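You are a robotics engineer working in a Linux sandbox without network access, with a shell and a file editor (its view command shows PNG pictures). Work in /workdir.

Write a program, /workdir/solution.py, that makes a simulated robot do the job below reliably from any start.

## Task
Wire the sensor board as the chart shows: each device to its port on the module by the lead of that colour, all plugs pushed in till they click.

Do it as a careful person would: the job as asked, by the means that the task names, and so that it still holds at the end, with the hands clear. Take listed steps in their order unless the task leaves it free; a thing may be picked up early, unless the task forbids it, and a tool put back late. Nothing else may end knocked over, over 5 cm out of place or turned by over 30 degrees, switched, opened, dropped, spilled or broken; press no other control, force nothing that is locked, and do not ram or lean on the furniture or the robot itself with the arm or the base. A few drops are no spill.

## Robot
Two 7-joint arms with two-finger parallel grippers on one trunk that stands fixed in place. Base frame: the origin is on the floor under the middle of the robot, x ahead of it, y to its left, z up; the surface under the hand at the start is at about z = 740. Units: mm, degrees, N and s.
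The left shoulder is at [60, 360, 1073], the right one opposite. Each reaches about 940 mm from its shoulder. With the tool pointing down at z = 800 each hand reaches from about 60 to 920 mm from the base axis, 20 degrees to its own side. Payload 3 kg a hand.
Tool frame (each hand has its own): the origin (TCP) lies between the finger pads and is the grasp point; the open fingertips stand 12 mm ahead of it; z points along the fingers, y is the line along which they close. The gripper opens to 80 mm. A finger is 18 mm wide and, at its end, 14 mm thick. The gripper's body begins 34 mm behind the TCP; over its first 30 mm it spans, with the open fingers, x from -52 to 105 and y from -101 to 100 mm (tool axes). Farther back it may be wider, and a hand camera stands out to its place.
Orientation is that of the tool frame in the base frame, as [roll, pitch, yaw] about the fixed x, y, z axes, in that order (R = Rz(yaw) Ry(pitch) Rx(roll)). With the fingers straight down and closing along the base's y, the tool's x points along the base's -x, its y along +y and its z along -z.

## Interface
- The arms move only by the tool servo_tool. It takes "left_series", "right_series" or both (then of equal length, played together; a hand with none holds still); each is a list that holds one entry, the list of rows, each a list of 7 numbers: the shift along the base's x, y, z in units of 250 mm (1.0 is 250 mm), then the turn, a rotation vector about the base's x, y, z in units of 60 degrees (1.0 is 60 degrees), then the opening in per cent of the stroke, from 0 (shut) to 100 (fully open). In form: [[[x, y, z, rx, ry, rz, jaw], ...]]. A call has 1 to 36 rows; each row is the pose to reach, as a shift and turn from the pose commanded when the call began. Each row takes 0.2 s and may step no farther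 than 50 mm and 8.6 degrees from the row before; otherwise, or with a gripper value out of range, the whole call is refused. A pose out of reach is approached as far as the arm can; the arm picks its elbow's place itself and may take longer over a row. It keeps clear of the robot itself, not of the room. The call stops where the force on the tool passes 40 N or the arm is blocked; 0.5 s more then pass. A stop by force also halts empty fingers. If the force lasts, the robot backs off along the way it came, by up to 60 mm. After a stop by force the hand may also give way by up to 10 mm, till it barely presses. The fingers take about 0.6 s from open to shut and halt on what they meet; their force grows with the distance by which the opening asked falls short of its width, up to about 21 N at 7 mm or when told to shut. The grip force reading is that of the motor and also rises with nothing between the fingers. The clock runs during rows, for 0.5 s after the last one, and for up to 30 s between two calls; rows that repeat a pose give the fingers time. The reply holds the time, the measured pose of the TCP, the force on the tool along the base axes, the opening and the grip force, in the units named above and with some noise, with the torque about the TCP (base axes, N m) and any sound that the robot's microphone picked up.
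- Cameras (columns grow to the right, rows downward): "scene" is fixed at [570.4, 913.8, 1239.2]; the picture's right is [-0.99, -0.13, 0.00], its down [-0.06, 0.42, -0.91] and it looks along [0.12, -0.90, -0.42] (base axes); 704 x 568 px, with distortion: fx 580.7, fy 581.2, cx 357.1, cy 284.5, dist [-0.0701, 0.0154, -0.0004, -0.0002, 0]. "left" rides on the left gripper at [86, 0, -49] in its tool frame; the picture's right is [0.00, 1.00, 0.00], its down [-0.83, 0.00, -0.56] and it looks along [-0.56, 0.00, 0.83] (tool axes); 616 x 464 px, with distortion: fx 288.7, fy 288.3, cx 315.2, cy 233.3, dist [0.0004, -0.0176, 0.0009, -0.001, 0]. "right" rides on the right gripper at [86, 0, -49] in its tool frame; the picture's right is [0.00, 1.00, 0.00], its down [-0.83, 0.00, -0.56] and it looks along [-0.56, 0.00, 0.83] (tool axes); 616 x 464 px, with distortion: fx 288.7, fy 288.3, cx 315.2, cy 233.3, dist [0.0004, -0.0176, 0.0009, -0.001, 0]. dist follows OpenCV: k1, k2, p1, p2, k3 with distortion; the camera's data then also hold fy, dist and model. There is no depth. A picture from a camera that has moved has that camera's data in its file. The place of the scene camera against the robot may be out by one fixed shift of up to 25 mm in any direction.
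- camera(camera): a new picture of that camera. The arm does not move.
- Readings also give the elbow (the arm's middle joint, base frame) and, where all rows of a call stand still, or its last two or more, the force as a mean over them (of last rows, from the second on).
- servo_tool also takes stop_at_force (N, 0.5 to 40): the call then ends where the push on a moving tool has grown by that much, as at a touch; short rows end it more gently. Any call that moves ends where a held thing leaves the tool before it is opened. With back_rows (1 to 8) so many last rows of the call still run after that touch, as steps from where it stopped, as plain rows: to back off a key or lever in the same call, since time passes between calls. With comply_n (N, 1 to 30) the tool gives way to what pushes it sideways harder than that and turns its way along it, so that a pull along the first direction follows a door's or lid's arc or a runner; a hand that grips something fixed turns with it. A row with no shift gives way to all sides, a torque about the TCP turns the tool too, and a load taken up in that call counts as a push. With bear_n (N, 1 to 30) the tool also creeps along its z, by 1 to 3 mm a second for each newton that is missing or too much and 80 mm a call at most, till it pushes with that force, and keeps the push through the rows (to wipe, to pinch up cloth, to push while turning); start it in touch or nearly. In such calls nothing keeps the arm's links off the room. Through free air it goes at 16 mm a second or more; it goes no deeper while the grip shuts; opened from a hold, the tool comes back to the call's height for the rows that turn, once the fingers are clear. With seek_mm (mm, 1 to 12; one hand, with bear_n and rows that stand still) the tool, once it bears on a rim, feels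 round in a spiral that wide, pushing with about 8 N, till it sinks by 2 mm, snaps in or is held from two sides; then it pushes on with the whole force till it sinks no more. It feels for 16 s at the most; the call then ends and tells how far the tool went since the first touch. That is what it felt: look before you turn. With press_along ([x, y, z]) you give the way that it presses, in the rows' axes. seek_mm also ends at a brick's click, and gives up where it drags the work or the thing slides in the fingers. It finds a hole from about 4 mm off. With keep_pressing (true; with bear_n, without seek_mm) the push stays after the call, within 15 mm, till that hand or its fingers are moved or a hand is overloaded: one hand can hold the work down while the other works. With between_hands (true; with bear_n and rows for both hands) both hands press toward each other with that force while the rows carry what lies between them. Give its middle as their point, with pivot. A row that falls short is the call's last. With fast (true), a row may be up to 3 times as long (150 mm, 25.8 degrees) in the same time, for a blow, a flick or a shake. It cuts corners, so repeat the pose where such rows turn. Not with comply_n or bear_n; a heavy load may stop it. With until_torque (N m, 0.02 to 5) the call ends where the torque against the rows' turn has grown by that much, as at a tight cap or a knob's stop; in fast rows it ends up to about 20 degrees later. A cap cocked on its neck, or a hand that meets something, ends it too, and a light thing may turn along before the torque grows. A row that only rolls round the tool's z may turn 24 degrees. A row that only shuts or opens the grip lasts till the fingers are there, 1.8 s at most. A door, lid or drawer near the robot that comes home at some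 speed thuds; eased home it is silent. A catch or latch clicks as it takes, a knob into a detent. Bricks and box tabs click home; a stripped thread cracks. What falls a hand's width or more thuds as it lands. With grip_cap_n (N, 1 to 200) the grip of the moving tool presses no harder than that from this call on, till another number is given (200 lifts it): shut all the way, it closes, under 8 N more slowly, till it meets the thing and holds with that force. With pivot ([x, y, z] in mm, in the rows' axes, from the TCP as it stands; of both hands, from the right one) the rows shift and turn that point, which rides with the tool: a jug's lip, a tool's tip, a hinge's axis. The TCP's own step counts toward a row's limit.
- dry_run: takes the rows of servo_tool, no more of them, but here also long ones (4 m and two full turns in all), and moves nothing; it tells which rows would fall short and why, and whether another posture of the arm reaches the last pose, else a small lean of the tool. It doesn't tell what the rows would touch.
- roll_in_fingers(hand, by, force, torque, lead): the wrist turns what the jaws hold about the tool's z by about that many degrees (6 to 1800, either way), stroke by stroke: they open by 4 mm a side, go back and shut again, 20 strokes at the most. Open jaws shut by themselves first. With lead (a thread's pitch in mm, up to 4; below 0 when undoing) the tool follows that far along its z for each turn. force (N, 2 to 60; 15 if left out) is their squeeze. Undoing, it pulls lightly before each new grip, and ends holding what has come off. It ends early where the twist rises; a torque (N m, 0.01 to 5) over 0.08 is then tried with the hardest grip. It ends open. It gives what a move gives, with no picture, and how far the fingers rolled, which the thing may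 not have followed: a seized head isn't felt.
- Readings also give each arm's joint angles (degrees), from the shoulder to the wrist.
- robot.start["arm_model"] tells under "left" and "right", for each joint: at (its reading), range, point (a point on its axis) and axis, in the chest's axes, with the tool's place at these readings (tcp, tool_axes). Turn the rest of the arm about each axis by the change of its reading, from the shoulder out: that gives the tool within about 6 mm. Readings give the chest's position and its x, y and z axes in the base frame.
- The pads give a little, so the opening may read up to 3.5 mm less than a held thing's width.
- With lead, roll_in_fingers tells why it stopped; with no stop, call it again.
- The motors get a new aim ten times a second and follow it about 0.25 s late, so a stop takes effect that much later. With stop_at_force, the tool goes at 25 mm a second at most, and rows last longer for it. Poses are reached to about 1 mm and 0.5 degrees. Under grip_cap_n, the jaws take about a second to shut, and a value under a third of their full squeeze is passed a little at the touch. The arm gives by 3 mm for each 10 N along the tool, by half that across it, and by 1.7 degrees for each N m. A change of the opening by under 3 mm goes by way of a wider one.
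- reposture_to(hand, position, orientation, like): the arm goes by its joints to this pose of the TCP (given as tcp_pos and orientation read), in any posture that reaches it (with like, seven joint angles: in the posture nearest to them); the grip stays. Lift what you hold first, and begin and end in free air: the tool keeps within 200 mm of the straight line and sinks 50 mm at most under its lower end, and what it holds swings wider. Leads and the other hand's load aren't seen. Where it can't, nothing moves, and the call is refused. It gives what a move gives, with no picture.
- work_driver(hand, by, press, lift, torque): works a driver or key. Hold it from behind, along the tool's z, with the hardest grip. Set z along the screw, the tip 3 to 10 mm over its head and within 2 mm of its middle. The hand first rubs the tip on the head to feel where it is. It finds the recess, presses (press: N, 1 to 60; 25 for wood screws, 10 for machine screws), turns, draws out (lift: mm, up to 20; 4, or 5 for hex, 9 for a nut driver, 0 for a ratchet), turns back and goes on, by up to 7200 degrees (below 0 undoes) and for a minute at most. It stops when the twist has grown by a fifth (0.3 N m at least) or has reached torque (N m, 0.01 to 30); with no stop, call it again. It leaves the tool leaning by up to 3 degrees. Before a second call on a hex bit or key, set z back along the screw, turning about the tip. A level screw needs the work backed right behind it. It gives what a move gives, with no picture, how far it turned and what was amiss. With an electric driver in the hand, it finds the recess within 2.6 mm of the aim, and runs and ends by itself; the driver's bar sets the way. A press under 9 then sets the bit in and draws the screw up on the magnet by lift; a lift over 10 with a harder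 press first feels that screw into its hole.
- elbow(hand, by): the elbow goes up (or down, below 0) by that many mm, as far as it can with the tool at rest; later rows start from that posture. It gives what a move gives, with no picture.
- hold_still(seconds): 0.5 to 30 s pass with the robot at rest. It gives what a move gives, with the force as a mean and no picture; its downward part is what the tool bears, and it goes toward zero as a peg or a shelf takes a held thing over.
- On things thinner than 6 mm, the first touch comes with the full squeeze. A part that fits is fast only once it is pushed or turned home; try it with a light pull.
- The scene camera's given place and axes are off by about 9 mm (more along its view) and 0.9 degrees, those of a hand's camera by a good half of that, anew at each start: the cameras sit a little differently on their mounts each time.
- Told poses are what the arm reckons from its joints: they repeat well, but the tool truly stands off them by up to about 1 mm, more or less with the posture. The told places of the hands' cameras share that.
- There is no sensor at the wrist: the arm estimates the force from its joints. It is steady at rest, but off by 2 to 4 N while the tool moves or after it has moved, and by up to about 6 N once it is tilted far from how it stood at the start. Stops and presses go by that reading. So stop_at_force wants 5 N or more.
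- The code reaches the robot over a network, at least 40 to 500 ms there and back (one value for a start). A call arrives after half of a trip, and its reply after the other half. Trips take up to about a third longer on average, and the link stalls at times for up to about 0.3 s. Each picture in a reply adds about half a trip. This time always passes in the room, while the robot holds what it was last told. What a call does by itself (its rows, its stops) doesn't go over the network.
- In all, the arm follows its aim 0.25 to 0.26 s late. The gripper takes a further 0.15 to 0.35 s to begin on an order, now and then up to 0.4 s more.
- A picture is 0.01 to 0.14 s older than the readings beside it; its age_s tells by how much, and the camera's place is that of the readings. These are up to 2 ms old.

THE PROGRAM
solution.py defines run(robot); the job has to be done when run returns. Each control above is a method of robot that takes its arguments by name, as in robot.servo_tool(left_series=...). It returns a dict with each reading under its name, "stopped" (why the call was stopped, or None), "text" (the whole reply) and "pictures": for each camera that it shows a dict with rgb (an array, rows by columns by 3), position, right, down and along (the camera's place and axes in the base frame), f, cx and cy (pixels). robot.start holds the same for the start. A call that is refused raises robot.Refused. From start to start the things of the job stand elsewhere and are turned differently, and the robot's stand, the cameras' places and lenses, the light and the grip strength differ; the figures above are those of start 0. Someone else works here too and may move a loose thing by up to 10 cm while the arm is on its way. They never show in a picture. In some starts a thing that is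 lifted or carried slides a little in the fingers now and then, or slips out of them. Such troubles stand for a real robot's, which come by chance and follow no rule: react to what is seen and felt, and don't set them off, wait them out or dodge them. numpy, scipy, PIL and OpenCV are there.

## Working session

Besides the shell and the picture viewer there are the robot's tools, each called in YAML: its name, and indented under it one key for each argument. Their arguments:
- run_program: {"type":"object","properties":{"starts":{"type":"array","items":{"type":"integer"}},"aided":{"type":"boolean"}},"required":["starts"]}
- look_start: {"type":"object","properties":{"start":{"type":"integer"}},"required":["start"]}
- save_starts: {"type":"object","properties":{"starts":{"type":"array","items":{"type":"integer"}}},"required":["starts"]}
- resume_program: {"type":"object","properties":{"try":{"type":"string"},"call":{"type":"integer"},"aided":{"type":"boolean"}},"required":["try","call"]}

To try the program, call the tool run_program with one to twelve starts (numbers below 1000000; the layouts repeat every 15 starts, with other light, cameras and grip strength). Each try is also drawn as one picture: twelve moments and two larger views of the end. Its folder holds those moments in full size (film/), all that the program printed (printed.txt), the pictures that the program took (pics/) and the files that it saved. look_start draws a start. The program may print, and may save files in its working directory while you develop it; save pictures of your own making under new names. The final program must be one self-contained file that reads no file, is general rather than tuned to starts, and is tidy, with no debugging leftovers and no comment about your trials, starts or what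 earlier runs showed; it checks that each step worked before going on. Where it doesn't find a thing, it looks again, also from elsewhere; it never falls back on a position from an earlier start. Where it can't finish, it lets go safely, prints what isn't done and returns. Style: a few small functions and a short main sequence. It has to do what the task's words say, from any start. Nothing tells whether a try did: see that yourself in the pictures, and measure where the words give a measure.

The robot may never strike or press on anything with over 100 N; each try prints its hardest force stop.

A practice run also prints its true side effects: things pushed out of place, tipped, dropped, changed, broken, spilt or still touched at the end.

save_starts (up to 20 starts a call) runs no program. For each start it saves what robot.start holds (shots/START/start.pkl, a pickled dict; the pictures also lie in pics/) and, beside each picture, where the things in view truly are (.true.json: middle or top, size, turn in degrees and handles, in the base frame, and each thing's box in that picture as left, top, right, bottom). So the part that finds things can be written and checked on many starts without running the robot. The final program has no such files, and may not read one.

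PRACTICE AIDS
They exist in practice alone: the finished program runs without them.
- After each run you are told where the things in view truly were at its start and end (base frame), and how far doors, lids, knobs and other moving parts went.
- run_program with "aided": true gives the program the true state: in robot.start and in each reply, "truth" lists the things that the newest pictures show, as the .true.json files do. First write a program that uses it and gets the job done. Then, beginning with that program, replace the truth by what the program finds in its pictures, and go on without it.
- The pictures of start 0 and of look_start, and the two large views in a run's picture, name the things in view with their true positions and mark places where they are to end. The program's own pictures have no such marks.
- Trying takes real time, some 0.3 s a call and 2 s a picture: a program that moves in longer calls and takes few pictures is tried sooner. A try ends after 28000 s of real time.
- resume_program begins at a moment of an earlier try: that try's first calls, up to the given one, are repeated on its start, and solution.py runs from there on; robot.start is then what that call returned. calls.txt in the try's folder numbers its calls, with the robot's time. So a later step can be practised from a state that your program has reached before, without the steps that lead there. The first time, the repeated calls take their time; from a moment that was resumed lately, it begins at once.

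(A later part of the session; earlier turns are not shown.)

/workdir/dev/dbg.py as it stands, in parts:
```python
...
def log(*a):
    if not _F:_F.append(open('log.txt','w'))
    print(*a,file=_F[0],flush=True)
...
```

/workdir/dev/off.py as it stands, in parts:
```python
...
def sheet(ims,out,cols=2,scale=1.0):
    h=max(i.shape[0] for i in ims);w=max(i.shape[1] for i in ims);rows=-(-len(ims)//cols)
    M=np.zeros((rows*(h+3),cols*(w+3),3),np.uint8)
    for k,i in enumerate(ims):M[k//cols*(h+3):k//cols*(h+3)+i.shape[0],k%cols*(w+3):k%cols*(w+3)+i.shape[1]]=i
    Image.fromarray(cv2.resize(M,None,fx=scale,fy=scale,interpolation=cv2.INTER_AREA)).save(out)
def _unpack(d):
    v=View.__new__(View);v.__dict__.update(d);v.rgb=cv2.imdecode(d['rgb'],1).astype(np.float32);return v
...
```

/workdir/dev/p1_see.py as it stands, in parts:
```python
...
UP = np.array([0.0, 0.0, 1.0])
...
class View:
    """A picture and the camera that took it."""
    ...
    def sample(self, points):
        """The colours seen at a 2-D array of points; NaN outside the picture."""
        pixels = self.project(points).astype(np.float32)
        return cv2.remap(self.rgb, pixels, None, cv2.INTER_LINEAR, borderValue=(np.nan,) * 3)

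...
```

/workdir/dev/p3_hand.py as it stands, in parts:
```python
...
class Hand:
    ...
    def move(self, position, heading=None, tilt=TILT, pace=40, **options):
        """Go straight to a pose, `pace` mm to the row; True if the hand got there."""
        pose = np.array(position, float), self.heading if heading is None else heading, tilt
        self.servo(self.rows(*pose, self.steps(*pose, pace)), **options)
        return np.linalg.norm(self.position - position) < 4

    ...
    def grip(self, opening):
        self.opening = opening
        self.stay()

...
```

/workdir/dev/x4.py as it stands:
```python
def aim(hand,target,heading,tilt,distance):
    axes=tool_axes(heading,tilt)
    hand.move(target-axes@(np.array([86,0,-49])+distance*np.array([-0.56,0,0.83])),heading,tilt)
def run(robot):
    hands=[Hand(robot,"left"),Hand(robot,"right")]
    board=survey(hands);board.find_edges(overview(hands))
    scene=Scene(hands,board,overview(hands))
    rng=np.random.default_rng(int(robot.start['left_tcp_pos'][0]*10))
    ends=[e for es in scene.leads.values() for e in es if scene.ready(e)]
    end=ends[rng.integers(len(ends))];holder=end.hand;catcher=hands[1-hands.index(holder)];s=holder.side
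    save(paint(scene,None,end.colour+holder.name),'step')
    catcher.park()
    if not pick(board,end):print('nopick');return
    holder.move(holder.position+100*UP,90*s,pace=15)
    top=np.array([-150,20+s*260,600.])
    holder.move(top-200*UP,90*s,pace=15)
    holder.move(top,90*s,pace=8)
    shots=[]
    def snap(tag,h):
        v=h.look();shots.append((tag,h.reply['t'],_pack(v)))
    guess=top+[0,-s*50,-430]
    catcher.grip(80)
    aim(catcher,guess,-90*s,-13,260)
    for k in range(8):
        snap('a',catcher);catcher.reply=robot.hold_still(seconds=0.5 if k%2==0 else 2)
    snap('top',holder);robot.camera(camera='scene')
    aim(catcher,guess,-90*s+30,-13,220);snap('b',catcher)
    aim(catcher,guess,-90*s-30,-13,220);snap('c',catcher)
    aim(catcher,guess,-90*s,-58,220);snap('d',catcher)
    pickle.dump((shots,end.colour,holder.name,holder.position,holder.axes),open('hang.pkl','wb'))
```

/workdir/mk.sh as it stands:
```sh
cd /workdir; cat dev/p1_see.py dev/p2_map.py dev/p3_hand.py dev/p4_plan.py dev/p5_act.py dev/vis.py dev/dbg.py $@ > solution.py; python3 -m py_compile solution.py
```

run_program:
  starts: [0,1,2,4]

```text
start 0: the program ran to its end; ended at 137 s after 74 calls; force stops 0; side effects: orange lead b is still touched; picture: runs/015_start0/film.png
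truly, at the start (base frame, mm): yellow lead middle [762.0, 215.0, 743.0]; yellow plug middle [797.0, 444.0, 747.0], turned 158.0 degrees; yellow plug middle [708.0, -11.0, 747.0], turned 155.0 degrees; green lead middle [557.0, 108.0, 743.0]; green plug middle [560.0, 340.0, 747.0], turned 166.0 degrees; green plug middle [553.0, -124.0, 747.0], turned 165.0 degrees; purple lead middle [758.0, 74.0, 744.0]; purple plug middle [727.0, 304.0, 747.0], turned 13.0 degrees; purple plug middle [756.0, -158.0, 747.0], turned 179.0 degrees; orange lead middle [601.0, 20.0, 743.0]; orange plug middle [601.0, 252.0, 747.0], turned 155.0 degrees; orange plug middle [599.0, -213.0, 747.0], turned 167.0 degrees; black lead middle [647.0, 84.0, 743.0]; black plug middle [660.0, 316.0, 747.0], turned 164.0 degrees; black plug middle [633.0, -148.0, 747.0], turned 162.0 degrees
truly, at the end (base frame, mm): yellow lead middle [762.0, 215.0, 743.0]; yellow plug middle [797.0, 444.0, 747.0], turned 158.0 degrees; yellow plug middle [708.0, -11.0, 747.0], turned 155.0 degrees; green lead middle [557.0, 108.0, 743.0]; green plug middle [560.0, 340.0, 747.0], turned 166.0 degrees; green plug middle [553.0, -124.0, 747.0], turned 165.0 degrees; purple lead middle [758.0, 74.0, 744.0]; purple plug middle [727.0, 304.0, 747.0], turned 13.0 degrees; purple plug middle [756.0, -158.0, 747.0], turned 179.0 degrees; orange lead middle [616.0, -178.0, 1145.0]; orange plug middle [616.0, -173.0, 912.0], turned -92.0 degrees; orange plug middle [615.0, -249.0, 1331.0], turned 174.0 degrees; black lead middle [647.0, 84.0, 743.0]; black plug middle [660.0, 316.0, 747.0], turned 159.0 degrees; black plug middle [633.0, -149.0, 747.0], turned 154.0 degrees

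start 1: the program ran to its end; ended at 135 s after 74 calls; force stops 0; side effects: orange lead b is still touched; picture: runs/015_start1/film.png
truly, at the start (base frame, mm): yellow lead middle [740.0, 16.0, 743.0]; yellow plug middle [736.0, 248.0, 747.0], turned 156.0 degrees; yellow plug middle [742.0, -217.0, 747.0], turned 168.0 degrees; green lead middle [615.0, 198.0, 744.0]; green plug middle [672.0, 422.0, 747.0], turned 151.0 degrees; green plug middle [543.0, -23.0, 747.0], turned -180.0 degrees; purple lead middle [629.0, 122.0, 744.0]; purple plug middle [617.0, 353.0, 747.0], turned 5.0 degrees; purple plug middle [626.0, -111.0, 747.0], turned -179.0 degrees; orange lead middle [586.0, 23.0, 743.0]; orange plug middle [588.0, 254.0, 747.0], turned 141.0 degrees; orange plug middle [594.0, -210.0, 747.0], turned 163.0 degrees; black lead middle [698.0, 123.0, 743.0]; black plug middle [721.0, 355.0, 747.0], turned 162.0 degrees; black plug middle [674.0, -108.0, 747.0], turned 160.0 degrees
truly, at the end (base frame, mm): yellow lead middle [740.0, 16.0, 743.0]; yellow plug middle [736.0, 248.0, 747.0], turned 156.0 degrees; yellow plug middle [742.0, -217.0, 747.0], turned 168.0 degrees; green lead middle [608.0, 126.0, 743.0]; green plug middle [655.0, 353.0, 748.0], turned -13.0 degrees; green plug middle [526.0, -89.0, 748.0], turned 150.0 degrees; purple lead middle [631.0, 119.0, 744.0]; purple plug middle [619.0, 351.0, 748.0], turned 5.0 degrees; purple plug middle [626.0, -113.0, 747.0], turned 179.0 degrees; orange lead middle [615.0, -177.0, 1145.0]; orange plug middle [615.0, -171.0, 912.0], turned -91.0 degrees; orange plug middle [614.0, -248.0, 1331.0], turned 147.0 degrees; black lead middle [698.0, 123.0, 743.0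]; black plug middle [721.0, 355.0, 747.0], turned 162.0 degrees; black plug middle [674.0, -108.0, 747.0], turned 160.0 degrees

start 2: the program ran to its end; ended at 112 s after 74 calls; force stops 0; side effects: green lead a is still touched; picture: runs/015_start2/film.png
truly, at the start (base frame, mm): yellow lead middle [726.0, 205.0, 743.0]; yellow plug middle [753.0, 436.0, 747.0], turned 142.0 degrees; yellow plug middle [698.0, -26.0, 747.0], turned 162.0 degrees; green lead middle [556.0, 81.0, 743.0]; green plug middle [557.0, 313.0, 747.0], turned 166.0 degrees; green plug middle [553.0, -152.0, 747.0], turned 166.0 degrees; purple lead middle [613.0, 108.0, 743.0]; purple plug middle [605.0, 341.0, 747.0], turned 146.0 degrees; purple plug middle [617.0, -124.0, 747.0], turned 168.0 degrees; orange lead middle [575.0, -27.0, 743.0]; orange plug middle [573.0, 206.0, 747.0], turned 149.0 degrees; orange plug middle [567.0, -259.0, 747.0], turned 158.0 degrees; black lead middle [749.0, 70.0, 743.0]; black plug middle [754.0, 303.0, 747.0], turned 166.0 degrees; black plug middle [744.0, -162.0, 747.0], turned 164.0 degrees
truly, at the end (base frame, mm): yellow lead middle [726.0, 205.0, 743.0]; yellow plug middle [753.0, 436.0, 747.0], turned 142.0 degrees; yellow plug middle [698.0, -26.0, 747.0], turned 162.0 degrees; green lead middle [616.0, 216.0, 1145.0]; green plug middle [615.0, 287.0, 1332.0], turned 23.0 degrees; green plug middle [616.0, 210.0, 913.0], turned -89.0 degrees; purple lead middle [613.0, 108.0, 743.0]; purple plug middle [605.0, 341.0, 747.0], turned 146.0 degrees; purple plug middle [617.0, -124.0, 747.0], turned 168.0 degrees; orange lead middle [575.0, -26.0, 743.0]; orange plug middle [574.0, 207.0, 747.0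], turned 156.0 degrees; orange plug middle [567.0, -259.0, 748.0], turned 149.0 degrees; black lead middle [749.0, 70.0, 743.0]; black plug middle [754.0, 303.0, 747.0], turned 166.0 degrees; black plug middle [744.0, -162.0, 747.0], turned 164.0 degrees

start 4: the program ran to its end; ended at 117 s after 74 calls; force stops 0; side effects: purple lead a is still touched; picture: runs/015_start4/film.png
truly, at the start (base frame, mm): yellow lead middle [743.0, 58.0, 743.0]; yellow plug middle [754.0, 290.0, 747.0], turned 152.0 degrees; yellow plug middle [731.0, -175.0, 747.0], turned 165.0 degrees; green lead middle [545.0, 85.0, 743.0]; green plug middle [549.0, 317.0, 747.0], turned 166.0 degrees; green plug middle [539.0, -148.0, 747.0], turned 165.0 degrees; purple lead middle [637.0, 135.0, 743.0]; purple plug middle [653.0, 367.0, 747.0], turned 147.0 degrees; purple plug middle [619.0, -97.0, 747.0], turned 161.0 degrees; orange lead middle [639.0, -82.0, 743.0]; orange plug middle [657.0, 150.0, 747.0], turned 140.0 degrees; orange plug middle [630.0, -314.0, 747.0], turned 161.0 degrees; black lead middle [672.0, 21.0, 743.0]; black plug middle [671.0, 254.0, 747.0], turned 167.0 degrees; black plug middle [672.0, -211.0, 747.0], turned 166.0 degrees
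truly, at the end (base frame, mm): yellow lead middle [743.0, 58.0, 743.0]; yellow plug middle [754.0, 290.0, 747.0], turned 152.0 degrees; green lead middle [545.0, 85.0, 743.0]; green plug middle [549.0, 317.0, 747.0], turned 166.0 degrees; purple lead middle [617.0, 218.0, 1144.0]; purple plug middle [616.0, 289.0, 1331.0], turned 20.0 degrees; purple plug middle [617.0, 212.0, 912.0], turned -87.0 degrees; orange plug middle [657.0, 150.0, 747.0], turned 148.0 degrees; black lead middle [672.0, 21.0, 743.0]; black plug middle [671.0, 254.0, 747.0], turned 167.0 degrees
```

```bash
cd /workdir; cat > dev/t19.py <<'EOF'
exec(open('dev/off.py').read())
ims=[]
for f in sorted(glob.glob('runs/015*/hang.pkl')):
    shots,c,n,pos,ax=pickle.load(open(f,'rb'))
    vs=[(t,tt,_unpack(d)) for t,tt,d in shots]
    A=[v.rgb for t,_,v in vs if t=='a']
    print(f,c,n,[round(tt,1) for t,tt,_ in vs])
    ims+=[np.min(A,0).astype(np.uint8)]+[v.rgb.astype(np.uint8) for t,_,v in vs if t in('top','b','d')]
sheet(ims,'v/a.png',4,0.62)
EOF
python3 dev/t19.py; tail -28 runs/015_start0/log.txt | cut -c1-130
```

```text
runs/015_start0/hang.pkl orange right [106.5, 108.3, 111.6, 113.4, 116.7, 118.5, 121.8, 123.7, 101.6, 129.8, 133.0, 136.0]
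runs/015_start1/hang.pkl orange right [104.9, 106.7, 110.0, 111.8, 115.1, 116.9, 120.2, 122.1, 100.0, 128.3, 131.7, 134.7]
runs/015_start2/hang.pkl green left [89.3, 90.5, 93.2, 94.3, 97.0, 98.2, 100.9, 102.0, 85.0, 106.5, 109.2, 111.6]
runs/015_start4/hang.pkl purple left [92.7, 94.0, 96.8, 98.1, 100.9, 102.2, 105.0, 106.3, 88.2, 111.4, 114.0, 116.6]
  14 r [-179.7 -299.3  219.4] h0 E1.0 F [ 2 -1 -2] g79.9 q [ -11    1   11  148  -45    0 -135]    
  15 l [-160.2  230.1  189.9] h180 E0.2 F [0 0 1] g79.9 q [  7   9   6 133  -7  29  19]    
  17 l [-60.6 230.6 191.4] h180 E1.6 F [ 0  0 -2] g79.9 q [ 5 32  7 93 -2 65 12]    
  19 l [-79.7 229.4 108.3] h180 E1.8 F [0 1 1] g79.9 q [ 19  29  -9 124 -19   2  31]    
  21 l [-90.3 140.  120.4] h220 E0.5 F [-1  0  1] g79.9 q [ 40  32 -19 111  -6  32  70]    
  23 l [-89.5 320.5 120.1] h140 E0.7 F [ 0  0 -2] g79.9 q [-19  27  22 123   1  20 -41]    
  25 l [-160.3  230.1  180.5] h90 E0.6 F [-2  0  0] g79.9 q [ -2  17  21 120 -31  55 -51]    
  26 l [-179.3  229.1  130.5] h0 E1.2 F [0 0 2] g79.9 q [  -6   17   15  131 -127   11  -49]    
  28 l [  0.4 130.5 349.2] h180 E1.0 F [-1  0  1] g79.9 q [ 29  19 -13 105 -28  18  42]    
  30 both [-215.3  260.   234.9] h-0 E0.3 g79.9 F[ 0 -1  2] [-215.3 -100.3  236. ] h-0 E1.1 g79.9 F[ 5 -1 -1]   
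  repost left [ -95.   22.  101.  146.  -81.   22. -107.] 63.9
  repost right [-54.  19.  83. 136. -75.  33. -94.] 66.6
  35 both [-215.3  260.   235. ] h0 E0.3 g79.9 F[0 1 2] [-215.5  -99.2  234.6] h0 E1.0 g79.9 F[4 0 1]   
  38 l [-214.6  409.1  235. ] h-0 E1.0 F [-1  0  0] g79.9 q [-111   33   96  148  -82   20 -128]    
  39 r [-167.1 -172.6  135.4] h-90 E0.9 F [ 3 -2  1] g79.9 q [-17  40  51 108 -58  79 -28]    
  41 r [-165.3 -205.8   70.2] h-90 E1.2 F [2 0 0] g22.4 q [-18  45  46 110 -65  73 -26]    
  42 r [-165.8 -204.7   32.6] h-90 E0.3 F [ 3 -2  1] g22.4 q [-15  49  43 108 -67  72 -24]    
  43 r [-165.6 -204.3   15.1] h-90 E4.2 F [ 2 -1 -1] g22.4 q [-14  51  42 107 -68  71 -23] the force on the tool changed by as muc
  44 r [-165.5 -204.3   15.4] h-90 E0.4 F [ 1 -2 -1] g22.4 q [-14  51  41 107 -68  71 -23]    
  45 r [-165.4 -204.3   16.3] h-90 E0.9 F [ 2 -2 -1] g13.9 q [-14  51  42 107 -68  71 -23]    
  46 r [-166.1 -204.3  115.7] h-90 E0.9 F [ 2 -1  0] g13.9 q [-19  39  49 111 -60  75 -29]    
  47 r [-150.1 -239.9  400.3] h-90 E0.4 F [ 4 -2 -1] g13.9 q [-32  14  60  99 -40  92 -55]    
  48 r [-149.1 -240.5  600. ] h-90 E1.0 F [ 4 -2 -4] g13.9 q [-14  22  57  60 -51 122 -68]    
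  49 l [-214.7  409.2  235.1] h-0 E0.2 F [0 1 0] g79.9 q [-111   33   96  148  -82   20 -128]    
  50 l [-150.4  -94.4  319.4] h90 E0.5 F [ 0  1 -2] g79.9 q [ -5  40  57  85 -26  64 -38]    
  60 l [-182.7 -132.5  291.3] h120 E0.7 F [0 0 0] g79.9 q [  4  34  48  92 -27  53  -2]    
  62 l [-117.1 -132.4  291.6] h60 E0.3 F [-1  1 -2] g79.9 q [  8  56  55  58 -31  79 -69]    
  64 l [-149.1  -57.3  209.9] h90 E1.2 F [ 1  4 -1] g79.9 q [-33  68  72 113 -17  16 -66]    
```

View /workdir/v/a.png

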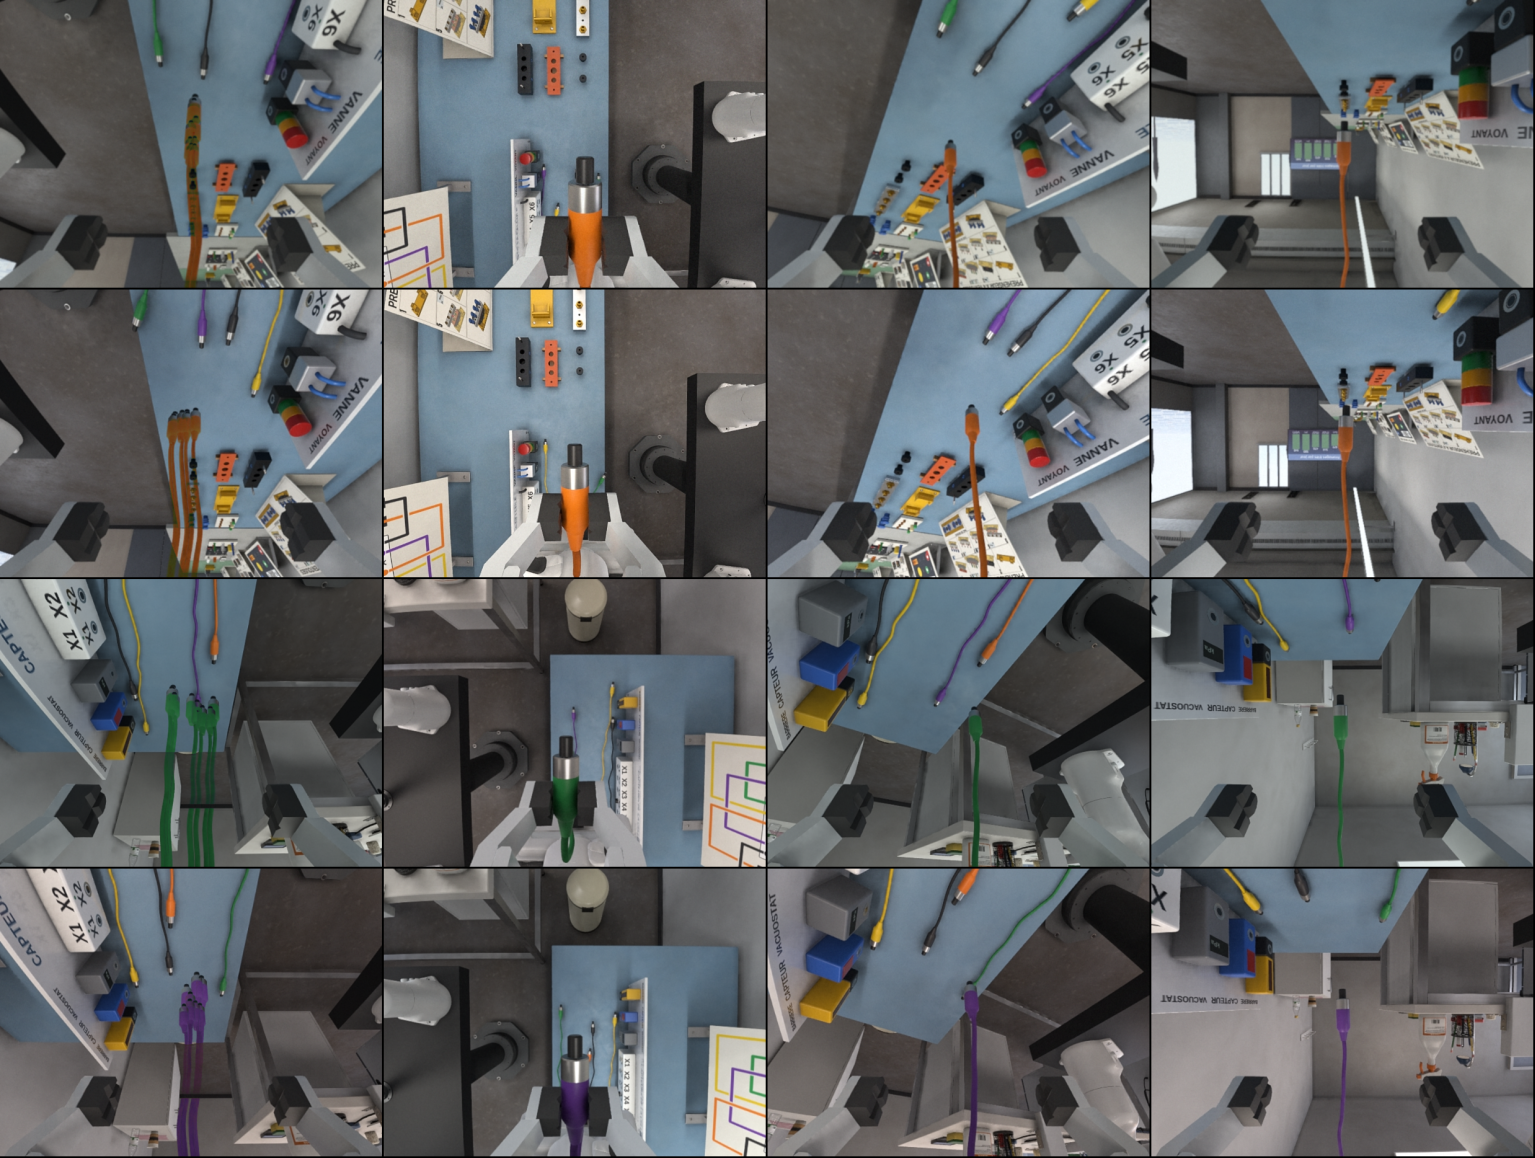

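```bash
cd /workdir; cat > dev/t20.py <<'EOF'
exec(open('dev/off.py').read())
ims=[]
for f in sorted(glob.glob('runs/015*/hang.pkl')):
    shots,c,n,pos,ax=pickle.load(open(f,'rb'));s=1 if n=='left' else -1
    vs=[(t,tt,_unpack(d)) for t,tt,d in shots]
    p=pos+[0,-s*68,-427.5];print(pos,p)
    for t,tt,v in vs:
        if t=='top':continue
        d=(p-v.position)*[1,1,0];d/=np.linalg.norm(d);a=np.cross(UP,d)
        P=p+np.arange(60,-50,-.5)[:,None,None]*UP+np.arange(-33,33,.5)[None,:,None]*a
        im=np.nan_to_num(v.sample(P)).astype(np.uint8).copy();cv2.circle(im,(66,120),2,(255,255,255),-1);ims.append(im)
sheet(ims,'v/a.png',11,1)
EOF
python3 dev/t20.py
```

```text
[-149.1 -240.5  600. ] [-149.1 -172.5  172.5]
[-150.4 -239.5  599.7] [-150.4 -171.5  172.2]
[-150.3  279.   599.9] [-150.3  211.   172.4]
[-149.8  279.5  599.1] [-149.8  211.5  171.6]
```

View /workdir/v/a.png

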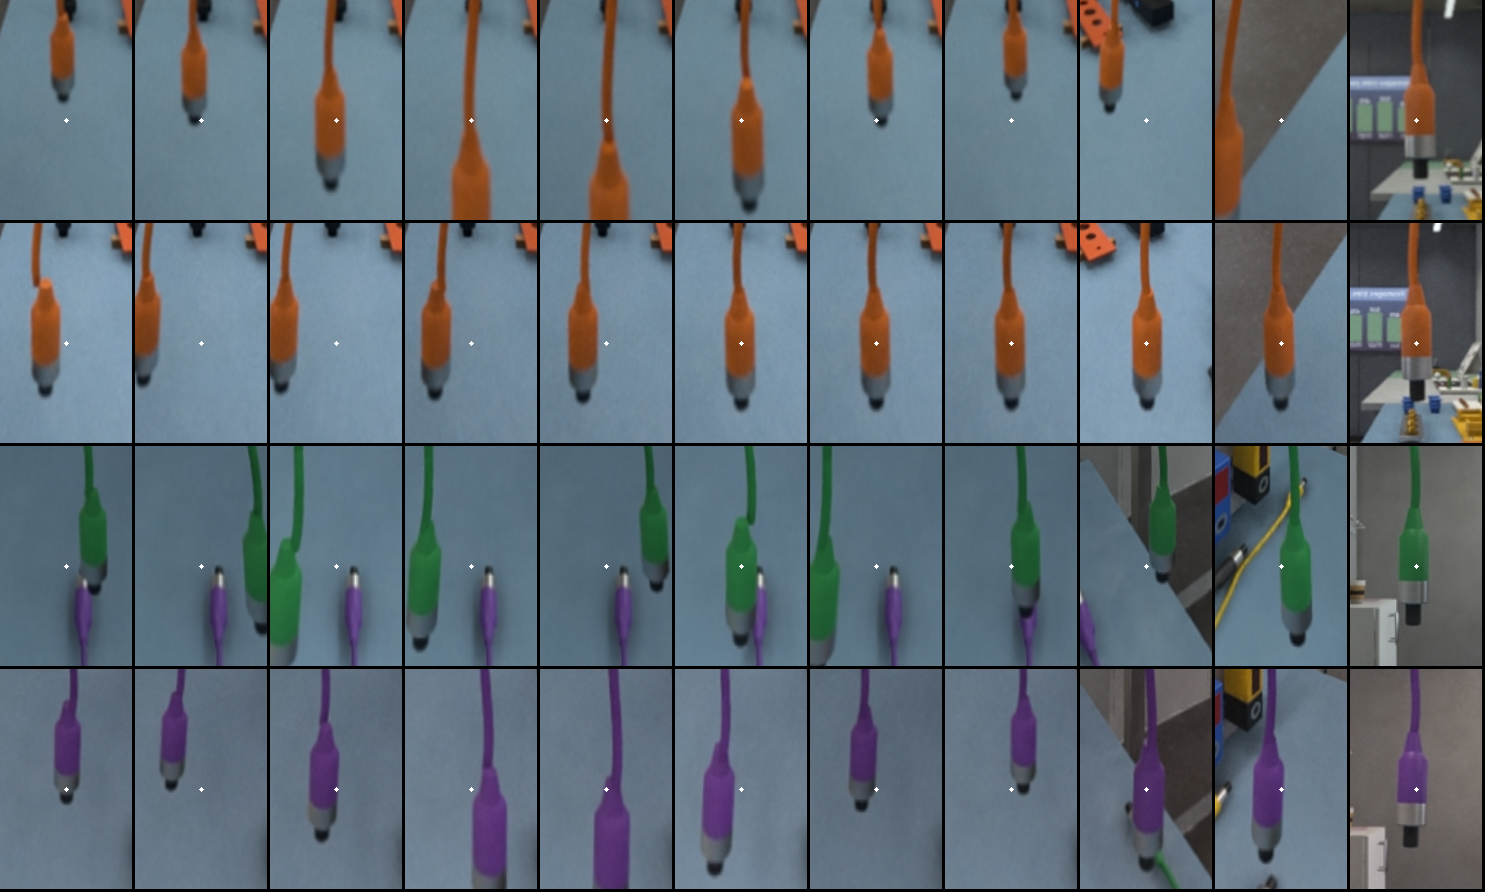

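```bash
cd /workdir; python3 - <<'EOF'
s=open('dev/x4.py').read()
a=s.index("    holder.move(holder.position+100*UP")
s=s[:a]+'''    holder.move(holder.position+100*UP,90*s,pace=15)
    top=np.array([-150,20+s*260,600.])
    guess=top+[0,-s*68,-427]
    shots=[]
    def snap(tag):
        r=robot.camera(camera=catcher.name);v=View(r['pictures'][catcher.name],catcher.origin,catcher.frame,catcher.mount)
        P=guess+np.arange(70,-70,-1.)[:,None,None]*UP+np.arange(-45,45,1.)[None,:,None]*np.array([1,0,0])
        shots.append((tag,r['t'],np.nan_to_num(v.sample(P)).astype(np.uint8)))
    catcher.grip(80)
    aim(catcher,guess,-90*s,-13,300)
    holder.move(top-200*UP,90*s,pace=15)
    holder.move(top,90*s,pace=8);log('T0',holder.reply['t'])
    for k in range(7):
        for j in range(4):snap('a')
        robot.hold_still(seconds=3)
    holder.move(top-160*UP,90*s,pace=15)
    robot.hold_still(seconds=1)
    holder.move(top-135*UP,90*s,pace=1.5)
    holder.move(top,90*s,pace=15);log('T1',holder.reply['t'])
    for k in range(3):
        for j in range(4):snap('b')
        robot.hold_still(seconds=3)
    pickle.dump(shots,open('swing.pkl','wb'))
'''
open('dev/x5.py','w').write(s)
EOF
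sh mk.sh dev/x5.py
```

```text
(no output)
```

run_program:
  starts: [0,2]

```text
start 0: the program crashed; ended at 99 s after 51 calls; force stops 0; side effects: orange lead b is still touched; picture: runs/016_start0/film.png
truly, at the start (base frame, mm): yellow lead middle [762.0, 215.0, 743.0]; yellow plug middle [797.0, 444.0, 747.0], turned 158.0 degrees; yellow plug middle [708.0, -11.0, 747.0], turned 155.0 degrees; green lead middle [557.0, 108.0, 743.0]; green plug middle [560.0, 340.0, 747.0], turned 166.0 degrees; green plug middle [553.0, -124.0, 747.0], turned 165.0 degrees; purple lead middle [758.0, 74.0, 744.0]; purple plug middle [727.0, 304.0, 747.0], turned 13.0 degrees; purple plug middle [756.0, -158.0, 747.0], turned 179.0 degrees; orange lead middle [601.0, 20.0, 743.0]; orange plug middle [601.0, 252.0, 747.0], turned 155.0 degrees; orange plug middle [599.0, -213.0, 747.0], turned 167.0 degrees; black lead middle [647.0, 84.0, 743.0]; black plug middle [660.0, 316.0, 747.0], turned 164.0 degrees; black plug middle [633.0, -148.0, 747.0], turned 162.0 degrees
truly, at the end (base frame, mm): yellow lead middle [762.0, 215.0, 743.0]; yellow plug middle [797.0, 444.0, 747.0], turned 158.0 degrees; yellow plug middle [708.0, -11.0, 747.0], turned 155.0 degrees; green lead middle [557.0, 108.0, 743.0]; green plug middle [560.0, 340.0, 747.0], turned 166.0 degrees; green plug middle [553.0, -124.0, 747.0], turned 165.0 degrees; purple lead middle [758.0, 74.0, 744.0]; purple plug middle [727.0, 304.0, 747.0], turned 13.0 degrees; purple plug middle [756.0, -158.0, 747.0], turned 179.0 degrees; orange lead middle [602.0, 1.0, 798.0]; orange plug middle [603.0, 225.0, 748.0], turned 20.0 degrees; orange plug middle [601.0, -216.0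, 873.0], turned 114.0 degrees; black lead middle [647.0, 84.0, 743.0]; black plug middle [660.0, 316.0, 747.0], turned 164.0 degrees; black plug middle [633.0, -148.0, 747.0], turned 162.0 degrees; thumb nut middle [610.0, -495.0, 753.0], turned -90.0 degrees
Traceback (most recent call last):
  File "solution.py", line 987, in run
    for j in range(4):snap('a')
                      ~~~~^^^^^
  File "solution.py", line 981, in snap
    shots.append((tag,r['t'],np.nan_to_num(v.sample(P)).astype(np.uint8)))
                      ~^^^^^
KeyError: 't'

start 2: the program crashed; ended at 89 s after 51 calls; force stops 0; side effects: green lead a is still touched; picture: runs/016_start2/film.png
truly, at the start (base frame, mm): yellow lead middle [726.0, 205.0, 743.0]; yellow plug middle [753.0, 436.0, 747.0], turned 142.0 degrees; yellow plug middle [698.0, -26.0, 747.0], turned 162.0 degrees; green lead middle [556.0, 81.0, 743.0]; green plug middle [557.0, 313.0, 747.0], turned 166.0 degrees; green plug middle [553.0, -152.0, 747.0], turned 166.0 degrees; purple lead middle [613.0, 108.0, 743.0]; purple plug middle [605.0, 341.0, 747.0], turned 146.0 degrees; purple plug middle [617.0, -124.0, 747.0], turned 168.0 degrees; orange lead middle [575.0, -27.0, 743.0]; orange plug middle [573.0, 206.0, 747.0], turned 149.0 degrees; orange plug middle [567.0, -259.0, 747.0], turned 158.0 degrees; black lead middle [749.0, 70.0, 743.0]; black plug middle [754.0, 303.0, 747.0], turned 166.0 degrees; black plug middle [744.0, -162.0, 747.0], turned 164.0 degrees
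truly, at the end (base frame, mm): yellow lead middle [726.0, 205.0, 743.0]; yellow plug middle [753.0, 436.0, 747.0], turned 142.0 degrees; yellow plug middle [698.0, -26.0, 747.0], turned 162.0 degrees; green lead middle [626.0, 220.0, 1145.0]; green plug middle [615.0, 288.0, 1332.0], turned 74.0 degrees; green plug middle [640.0, 221.0, 913.0], turned -85.0 degrees; purple lead middle [613.0, 108.0, 743.0]; purple plug middle [605.0, 341.0, 747.0], turned 146.0 degrees; purple plug middle [617.0, -124.0, 747.0], turned 168.0 degrees; orange lead middle [576.0, -26.0, 743.0]; orange plug middle [573.0, 207.0, 748.0], turned 70.0 degrees; orange plug middle [567.0, -258.0, 748.0], turned 149.0 degrees; black lead middle [749.0, 70.0, 743.0]; black plug middle [754.0, 303.0, 747.0], turned 166.0 degrees; black plug middle [744.0, -162.0, 747.0], turned 164.0 degrees
Traceback (most recent call last):
  File "solution.py", line 987, in run
    for j in range(4):snap('a')
                      ~~~~^^^^^
  File "solution.py", line 981, in snap
    shots.append((tag,r['t'],np.nan_to_num(v.sample(P)).astype(np.uint8)))
                      ~^^^^^
KeyError: 't'
```

```bash
cd /workdir; cat > dev/t21.py <<'EOF'
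exec(open('dev/off.py').read())
ims=[]
for f in sorted(glob.glob('runs/016*/swing.pkl')):
    for tag,t,im in pickle.load(open(f,'rb')):
        im=im.copy();cv2.circle(im,(45,70),1,(255,255,255),-1);cv2.putText(im,'%s%.1f'%(tag,t),(1,135),0,.4,(255,255,255),1);ims.append(im)
sheet(ims,'v/a.png',20,0.85)
EOF
python3 dev/t21.py; grep ^T runs/016*/log.txt
```

```text
runs/016_start0/log.txt:T0 98.3
runs/016_start2/log.txt:T0 88.9Traceback (most recent call last):
  File "/workdir/dev/t21.py", line 6, in <module>
    sheet(ims,'v/a.png',20,0.85)
    ~~~~~^^^^^^^^^^^^^^^^^^^^^^^
  File "<string>", line 15, in sheet
ValueError: max() iterable argument is empty
```

View /workdir/v/a.png

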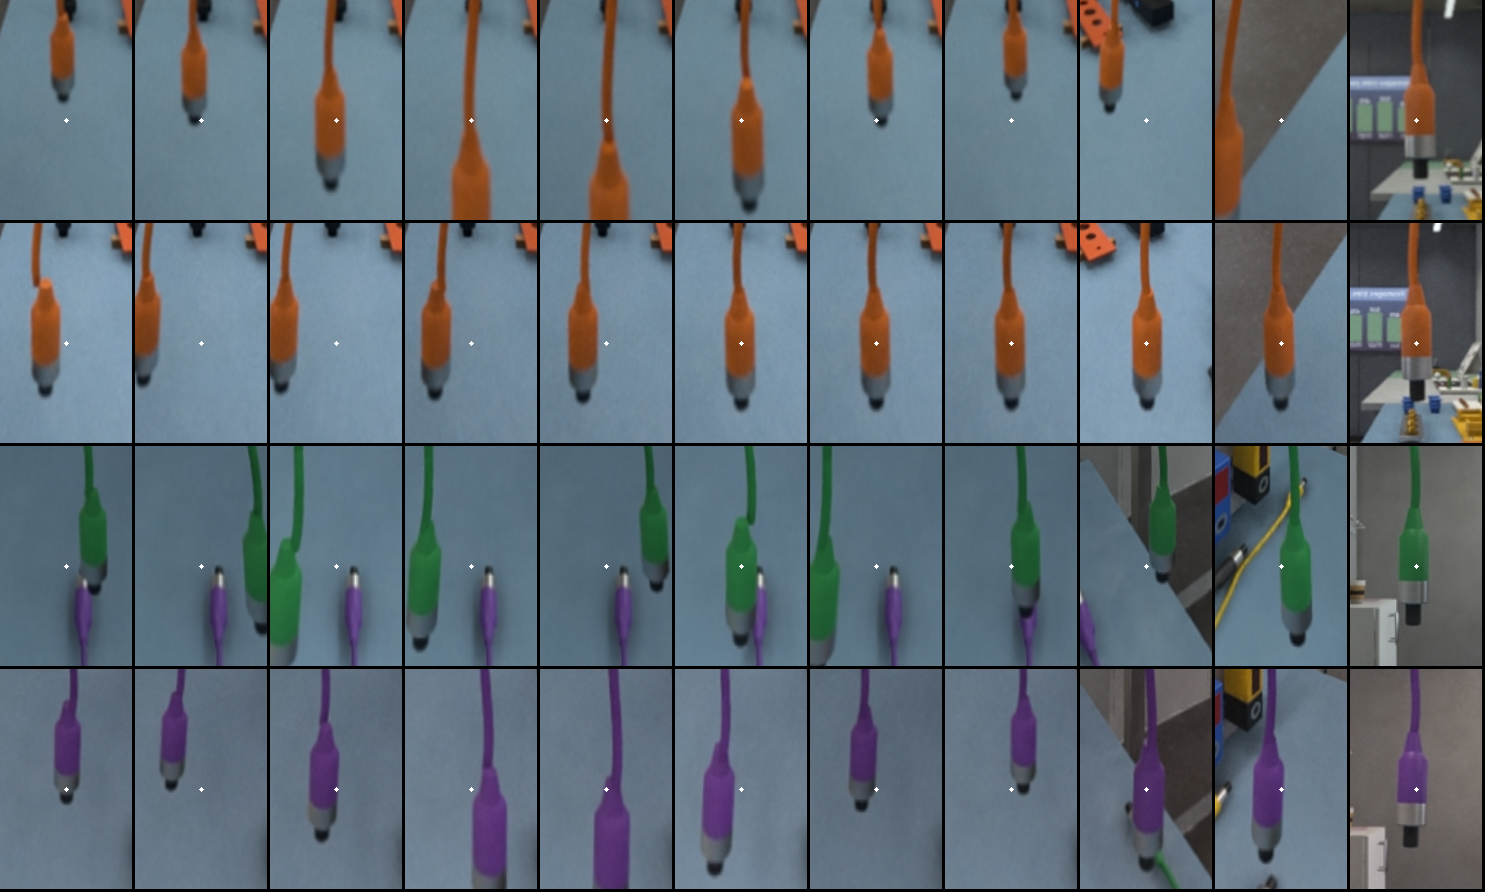

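```bash
cd /workdir; tail -9 runs/016_start0/log.txt | cut -c1-200; tail -5 runs/016_start0/calls.txt; tail -6 runs/016_start2/log.txt | cut -c1-160
```

```text
  43 r [-165.  -204.3   15.2] h-90 E4.3 F [ 3 -1 -1] g22.4 q [-14  51  42 107 -68  71 -23] the force on the tool changed by as much as    
  44 r [-165.  -204.4   15.2] h-90 E0.7 F [ 2 -1 -1] g22.4 q [-14  51  42 107 -68  71 -23]    
  45 r [-165.3 -204.2   15.8] h-90 E0.7 F [ 2 -2  0] g13.9 q [-14  51  42 107 -68  70 -23]    
  46 r [-165.9 -204.7  115.5] h-90 E0.8 F [ 4 -1 -1] g13.9 q [-19  40  48 111 -60  75 -29]    
  47 l [-214.5  410.   235.4] h-0 E1.0 F [0 0 1] g79.9 q [-111   33   96  148  -82   21 -128]    
  48 l [-153.7  -25.3  343.4] h86 E22.9 F [-1  1 -3] g79.9 q [-16  32  60  93 -20  65 -48]   FAR 
  49 r [-163.8 -207.9  141.4] h-90 E260.9 F [ 3 -2 -1] g13.9 q [-20  36  50 111 -58  76 -31]   FAR 
  50 r [-163.8 -207.8  141.3] h-90 E460.0 F [ 3 -2 -1] g13.9 q [-20  36  50 111 -58  76 -31]   FAR 
T0 98.3
47 92.0 s servo_tool
48 95.8 s servo_tool
49 97.3 s servo_tool
50 98.3 s servo_tool
51 98.6 s camera
  46 l [-206.7  304.4  116. ] h90 E0.8 F [-1  0 -2] g13.8 q [-109  -32  124  132   -6   40  -67]    
  47 r [-215.3 -250.6  235.3] h0 E0.2 F [ 0  0 -1] g80.0 q [ -92   26   99  146  -83   26 -105]    
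  48 r [-149.6   87.   349.2] h-90 E0.5 F [-2 -4 -1] g80.0 q [ -7  39  59  83 -25  67 -38]    
  49 l [-149.7  280.3  400.1] h90 E0.5 F [ 0 -3 -3] g13.6 q [-100  -12  113  104  -20   80  -72]    
  50 l [-150.4  279.3  599. ] h90 E1.3 F [ 1 -2 -3] g13.6 q [-109  -20  113   69  -14  105  -89]    
T0 88.9
```

```bash
cd /workdir; python3 - <<'EOF'
s=open('dev/x5.py').read()
s=s.replace("shots.append((tag,r['t'],","shots.append((tag,0,")
s=s.replace("    aim(catcher,guess,-90*s,-13,300)\n","")
s=s.replace("log('T0',holder.reply['t'])\n","log('T0',holder.reply['t'])\n    aim(catcher,guess,-90*s,-13,300)\n")
s=s.replace("    holder.move(top-160*UP,90*s,pace=15)\n","    aim(catcher,guess,-90*s,-13,420)\n    holder.move(top-160*UP,90*s,pace=15)\n")
s=s.replace("log('T1',holder.reply['t'])\n","log('T1',holder.reply['t'])\n    aim(catcher,guess,-90*s,-13,300)\n")
open('dev/x5.py','w').write(s)
s=open('dev/t21.py').read()
s=s.replace("016*","017*").replace("    for tag,t,im in pickle.load(open(f,'rb')):","    T=[float(l.split()[1]) for l in open(f.replace('swing.pkl','calls.txt')) if 'camera' in l][-40:]\n    for (tag,_,im),t in zip(pickle.load(open(f,'rb')),T):")
open('dev/t21.py','w').write(s)
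EOF
sh mk.sh dev/x5.py
```

```text
(no output)
```

run_program:
  starts: [0,2]

```text
start 0: the program ran to its end; ended at 178 s after 106 calls; force stops 0; side effects: orange lead b is still touched; picture: runs/017_start0/film.png
truly, at the start (base frame, mm): yellow lead middle [762.0, 215.0, 743.0]; yellow plug middle [797.0, 444.0, 747.0], turned 158.0 degrees; yellow plug middle [708.0, -11.0, 747.0], turned 155.0 degrees; green lead middle [557.0, 108.0, 743.0]; green plug middle [560.0, 340.0, 747.0], turned 166.0 degrees; green plug middle [553.0, -124.0, 747.0], turned 165.0 degrees; purple lead middle [758.0, 74.0, 744.0]; purple plug middle [727.0, 304.0, 747.0], turned 13.0 degrees; purple plug middle [756.0, -158.0, 747.0], turned 179.0 degrees; orange lead middle [601.0, 20.0, 743.0]; orange plug middle [601.0, 252.0, 747.0], turned 155.0 degrees; orange plug middle [599.0, -213.0, 747.0], turned 167.0 degrees; black lead middle [647.0, 84.0, 743.0]; black plug middle [660.0, 316.0, 747.0], turned 164.0 degrees; black plug middle [633.0, -148.0, 747.0], turned 162.0 degrees
truly, at the end (base frame, mm): yellow lead middle [762.0, 215.0, 743.0]; yellow plug middle [797.0, 444.0, 747.0], turned 158.0 degrees; yellow plug middle [708.0, -11.0, 747.0], turned 155.0 degrees; green lead middle [557.0, 108.0, 743.0]; green plug middle [560.0, 340.0, 747.0], turned 166.0 degrees; green plug middle [553.0, -124.0, 747.0], turned 165.0 degrees; purple lead middle [758.0, 74.0, 744.0]; purple plug middle [727.0, 304.0, 747.0], turned 13.0 degrees; purple plug middle [756.0, -158.0, 747.0], turned 179.0 degrees; orange lead middle [614.0, -178.0, 1144.0]; orange plug middle [614.0, -172.0, 912.0], turned -91.0 degrees; orange plug middle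 [614.0, -248.0, 1331.0], turned 121.0 degrees; black lead middle [648.0, 84.0, 743.0]; black plug middle [659.0, 317.0, 748.0], turned 30.0 degrees; black plug middle [632.0, -148.0, 747.0], turned 108.0 degrees

start 2: the program ran to its end; ended at 143 s after 106 calls; force stops 0; side effects: green lead a is still touched; picture: runs/017_start2/film.png
truly, at the start (base frame, mm): yellow lead middle [726.0, 205.0, 743.0]; yellow plug middle [753.0, 436.0, 747.0], turned 142.0 degrees; yellow plug middle [698.0, -26.0, 747.0], turned 162.0 degrees; green lead middle [556.0, 81.0, 743.0]; green plug middle [557.0, 313.0, 747.0], turned 166.0 degrees; green plug middle [553.0, -152.0, 747.0], turned 166.0 degrees; purple lead middle [613.0, 108.0, 743.0]; purple plug middle [605.0, 341.0, 747.0], turned 146.0 degrees; purple plug middle [617.0, -124.0, 747.0], turned 168.0 degrees; orange lead middle [575.0, -27.0, 743.0]; orange plug middle [573.0, 206.0, 747.0], turned 149.0 degrees; orange plug middle [567.0, -259.0, 747.0], turned 158.0 degrees; black lead middle [749.0, 70.0, 743.0]; black plug middle [754.0, 303.0, 747.0], turned 166.0 degrees; black plug middle [744.0, -162.0, 747.0], turned 164.0 degrees
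truly, at the end (base frame, mm): yellow lead middle [726.0, 205.0, 743.0]; yellow plug middle [753.0, 436.0, 747.0], turned 142.0 degrees; yellow plug middle [698.0, -26.0, 747.0], turned 162.0 degrees; green lead middle [616.0, 216.0, 1144.0]; green plug middle [616.0, 287.0, 1331.0], turned 19.0 degrees; green plug middle [616.0, 210.0, 912.0], turned -90.0 degrees; purple lead middle [613.0, 108.0, 743.0]; purple plug middle [605.0, 341.0, 747.0], turned 145.0 degrees; purple plug middle [617.0, -124.0, 747.0], turned 168.0 degrees; orange lead middle [576.0, -26.0, 743.0]; orange plug middle [574.0, 207.0, 747.0], turned 160.0 degrees; orange plug middle [567.0, -259.0, 748.0], turned 148.0 degrees; black lead middle [749.0, 70.0, 743.0]; black plug middle [754.0, 303.0, 747.0], turned 166.0 degrees; black plug middle [744.0, -162.0, 747.0], turned 164.0 degrees
```

```bash
cd /workdir; python3 dev/t21.py; grep ^T runs/017*/log.txt
```

```text
runs/017_start0/log.txt:T0 101.8
runs/017_start0/log.txt:T1 159.4
runs/017_start2/log.txt:T0 86.5
runs/017_start2/log.txt:T1 130.0
```

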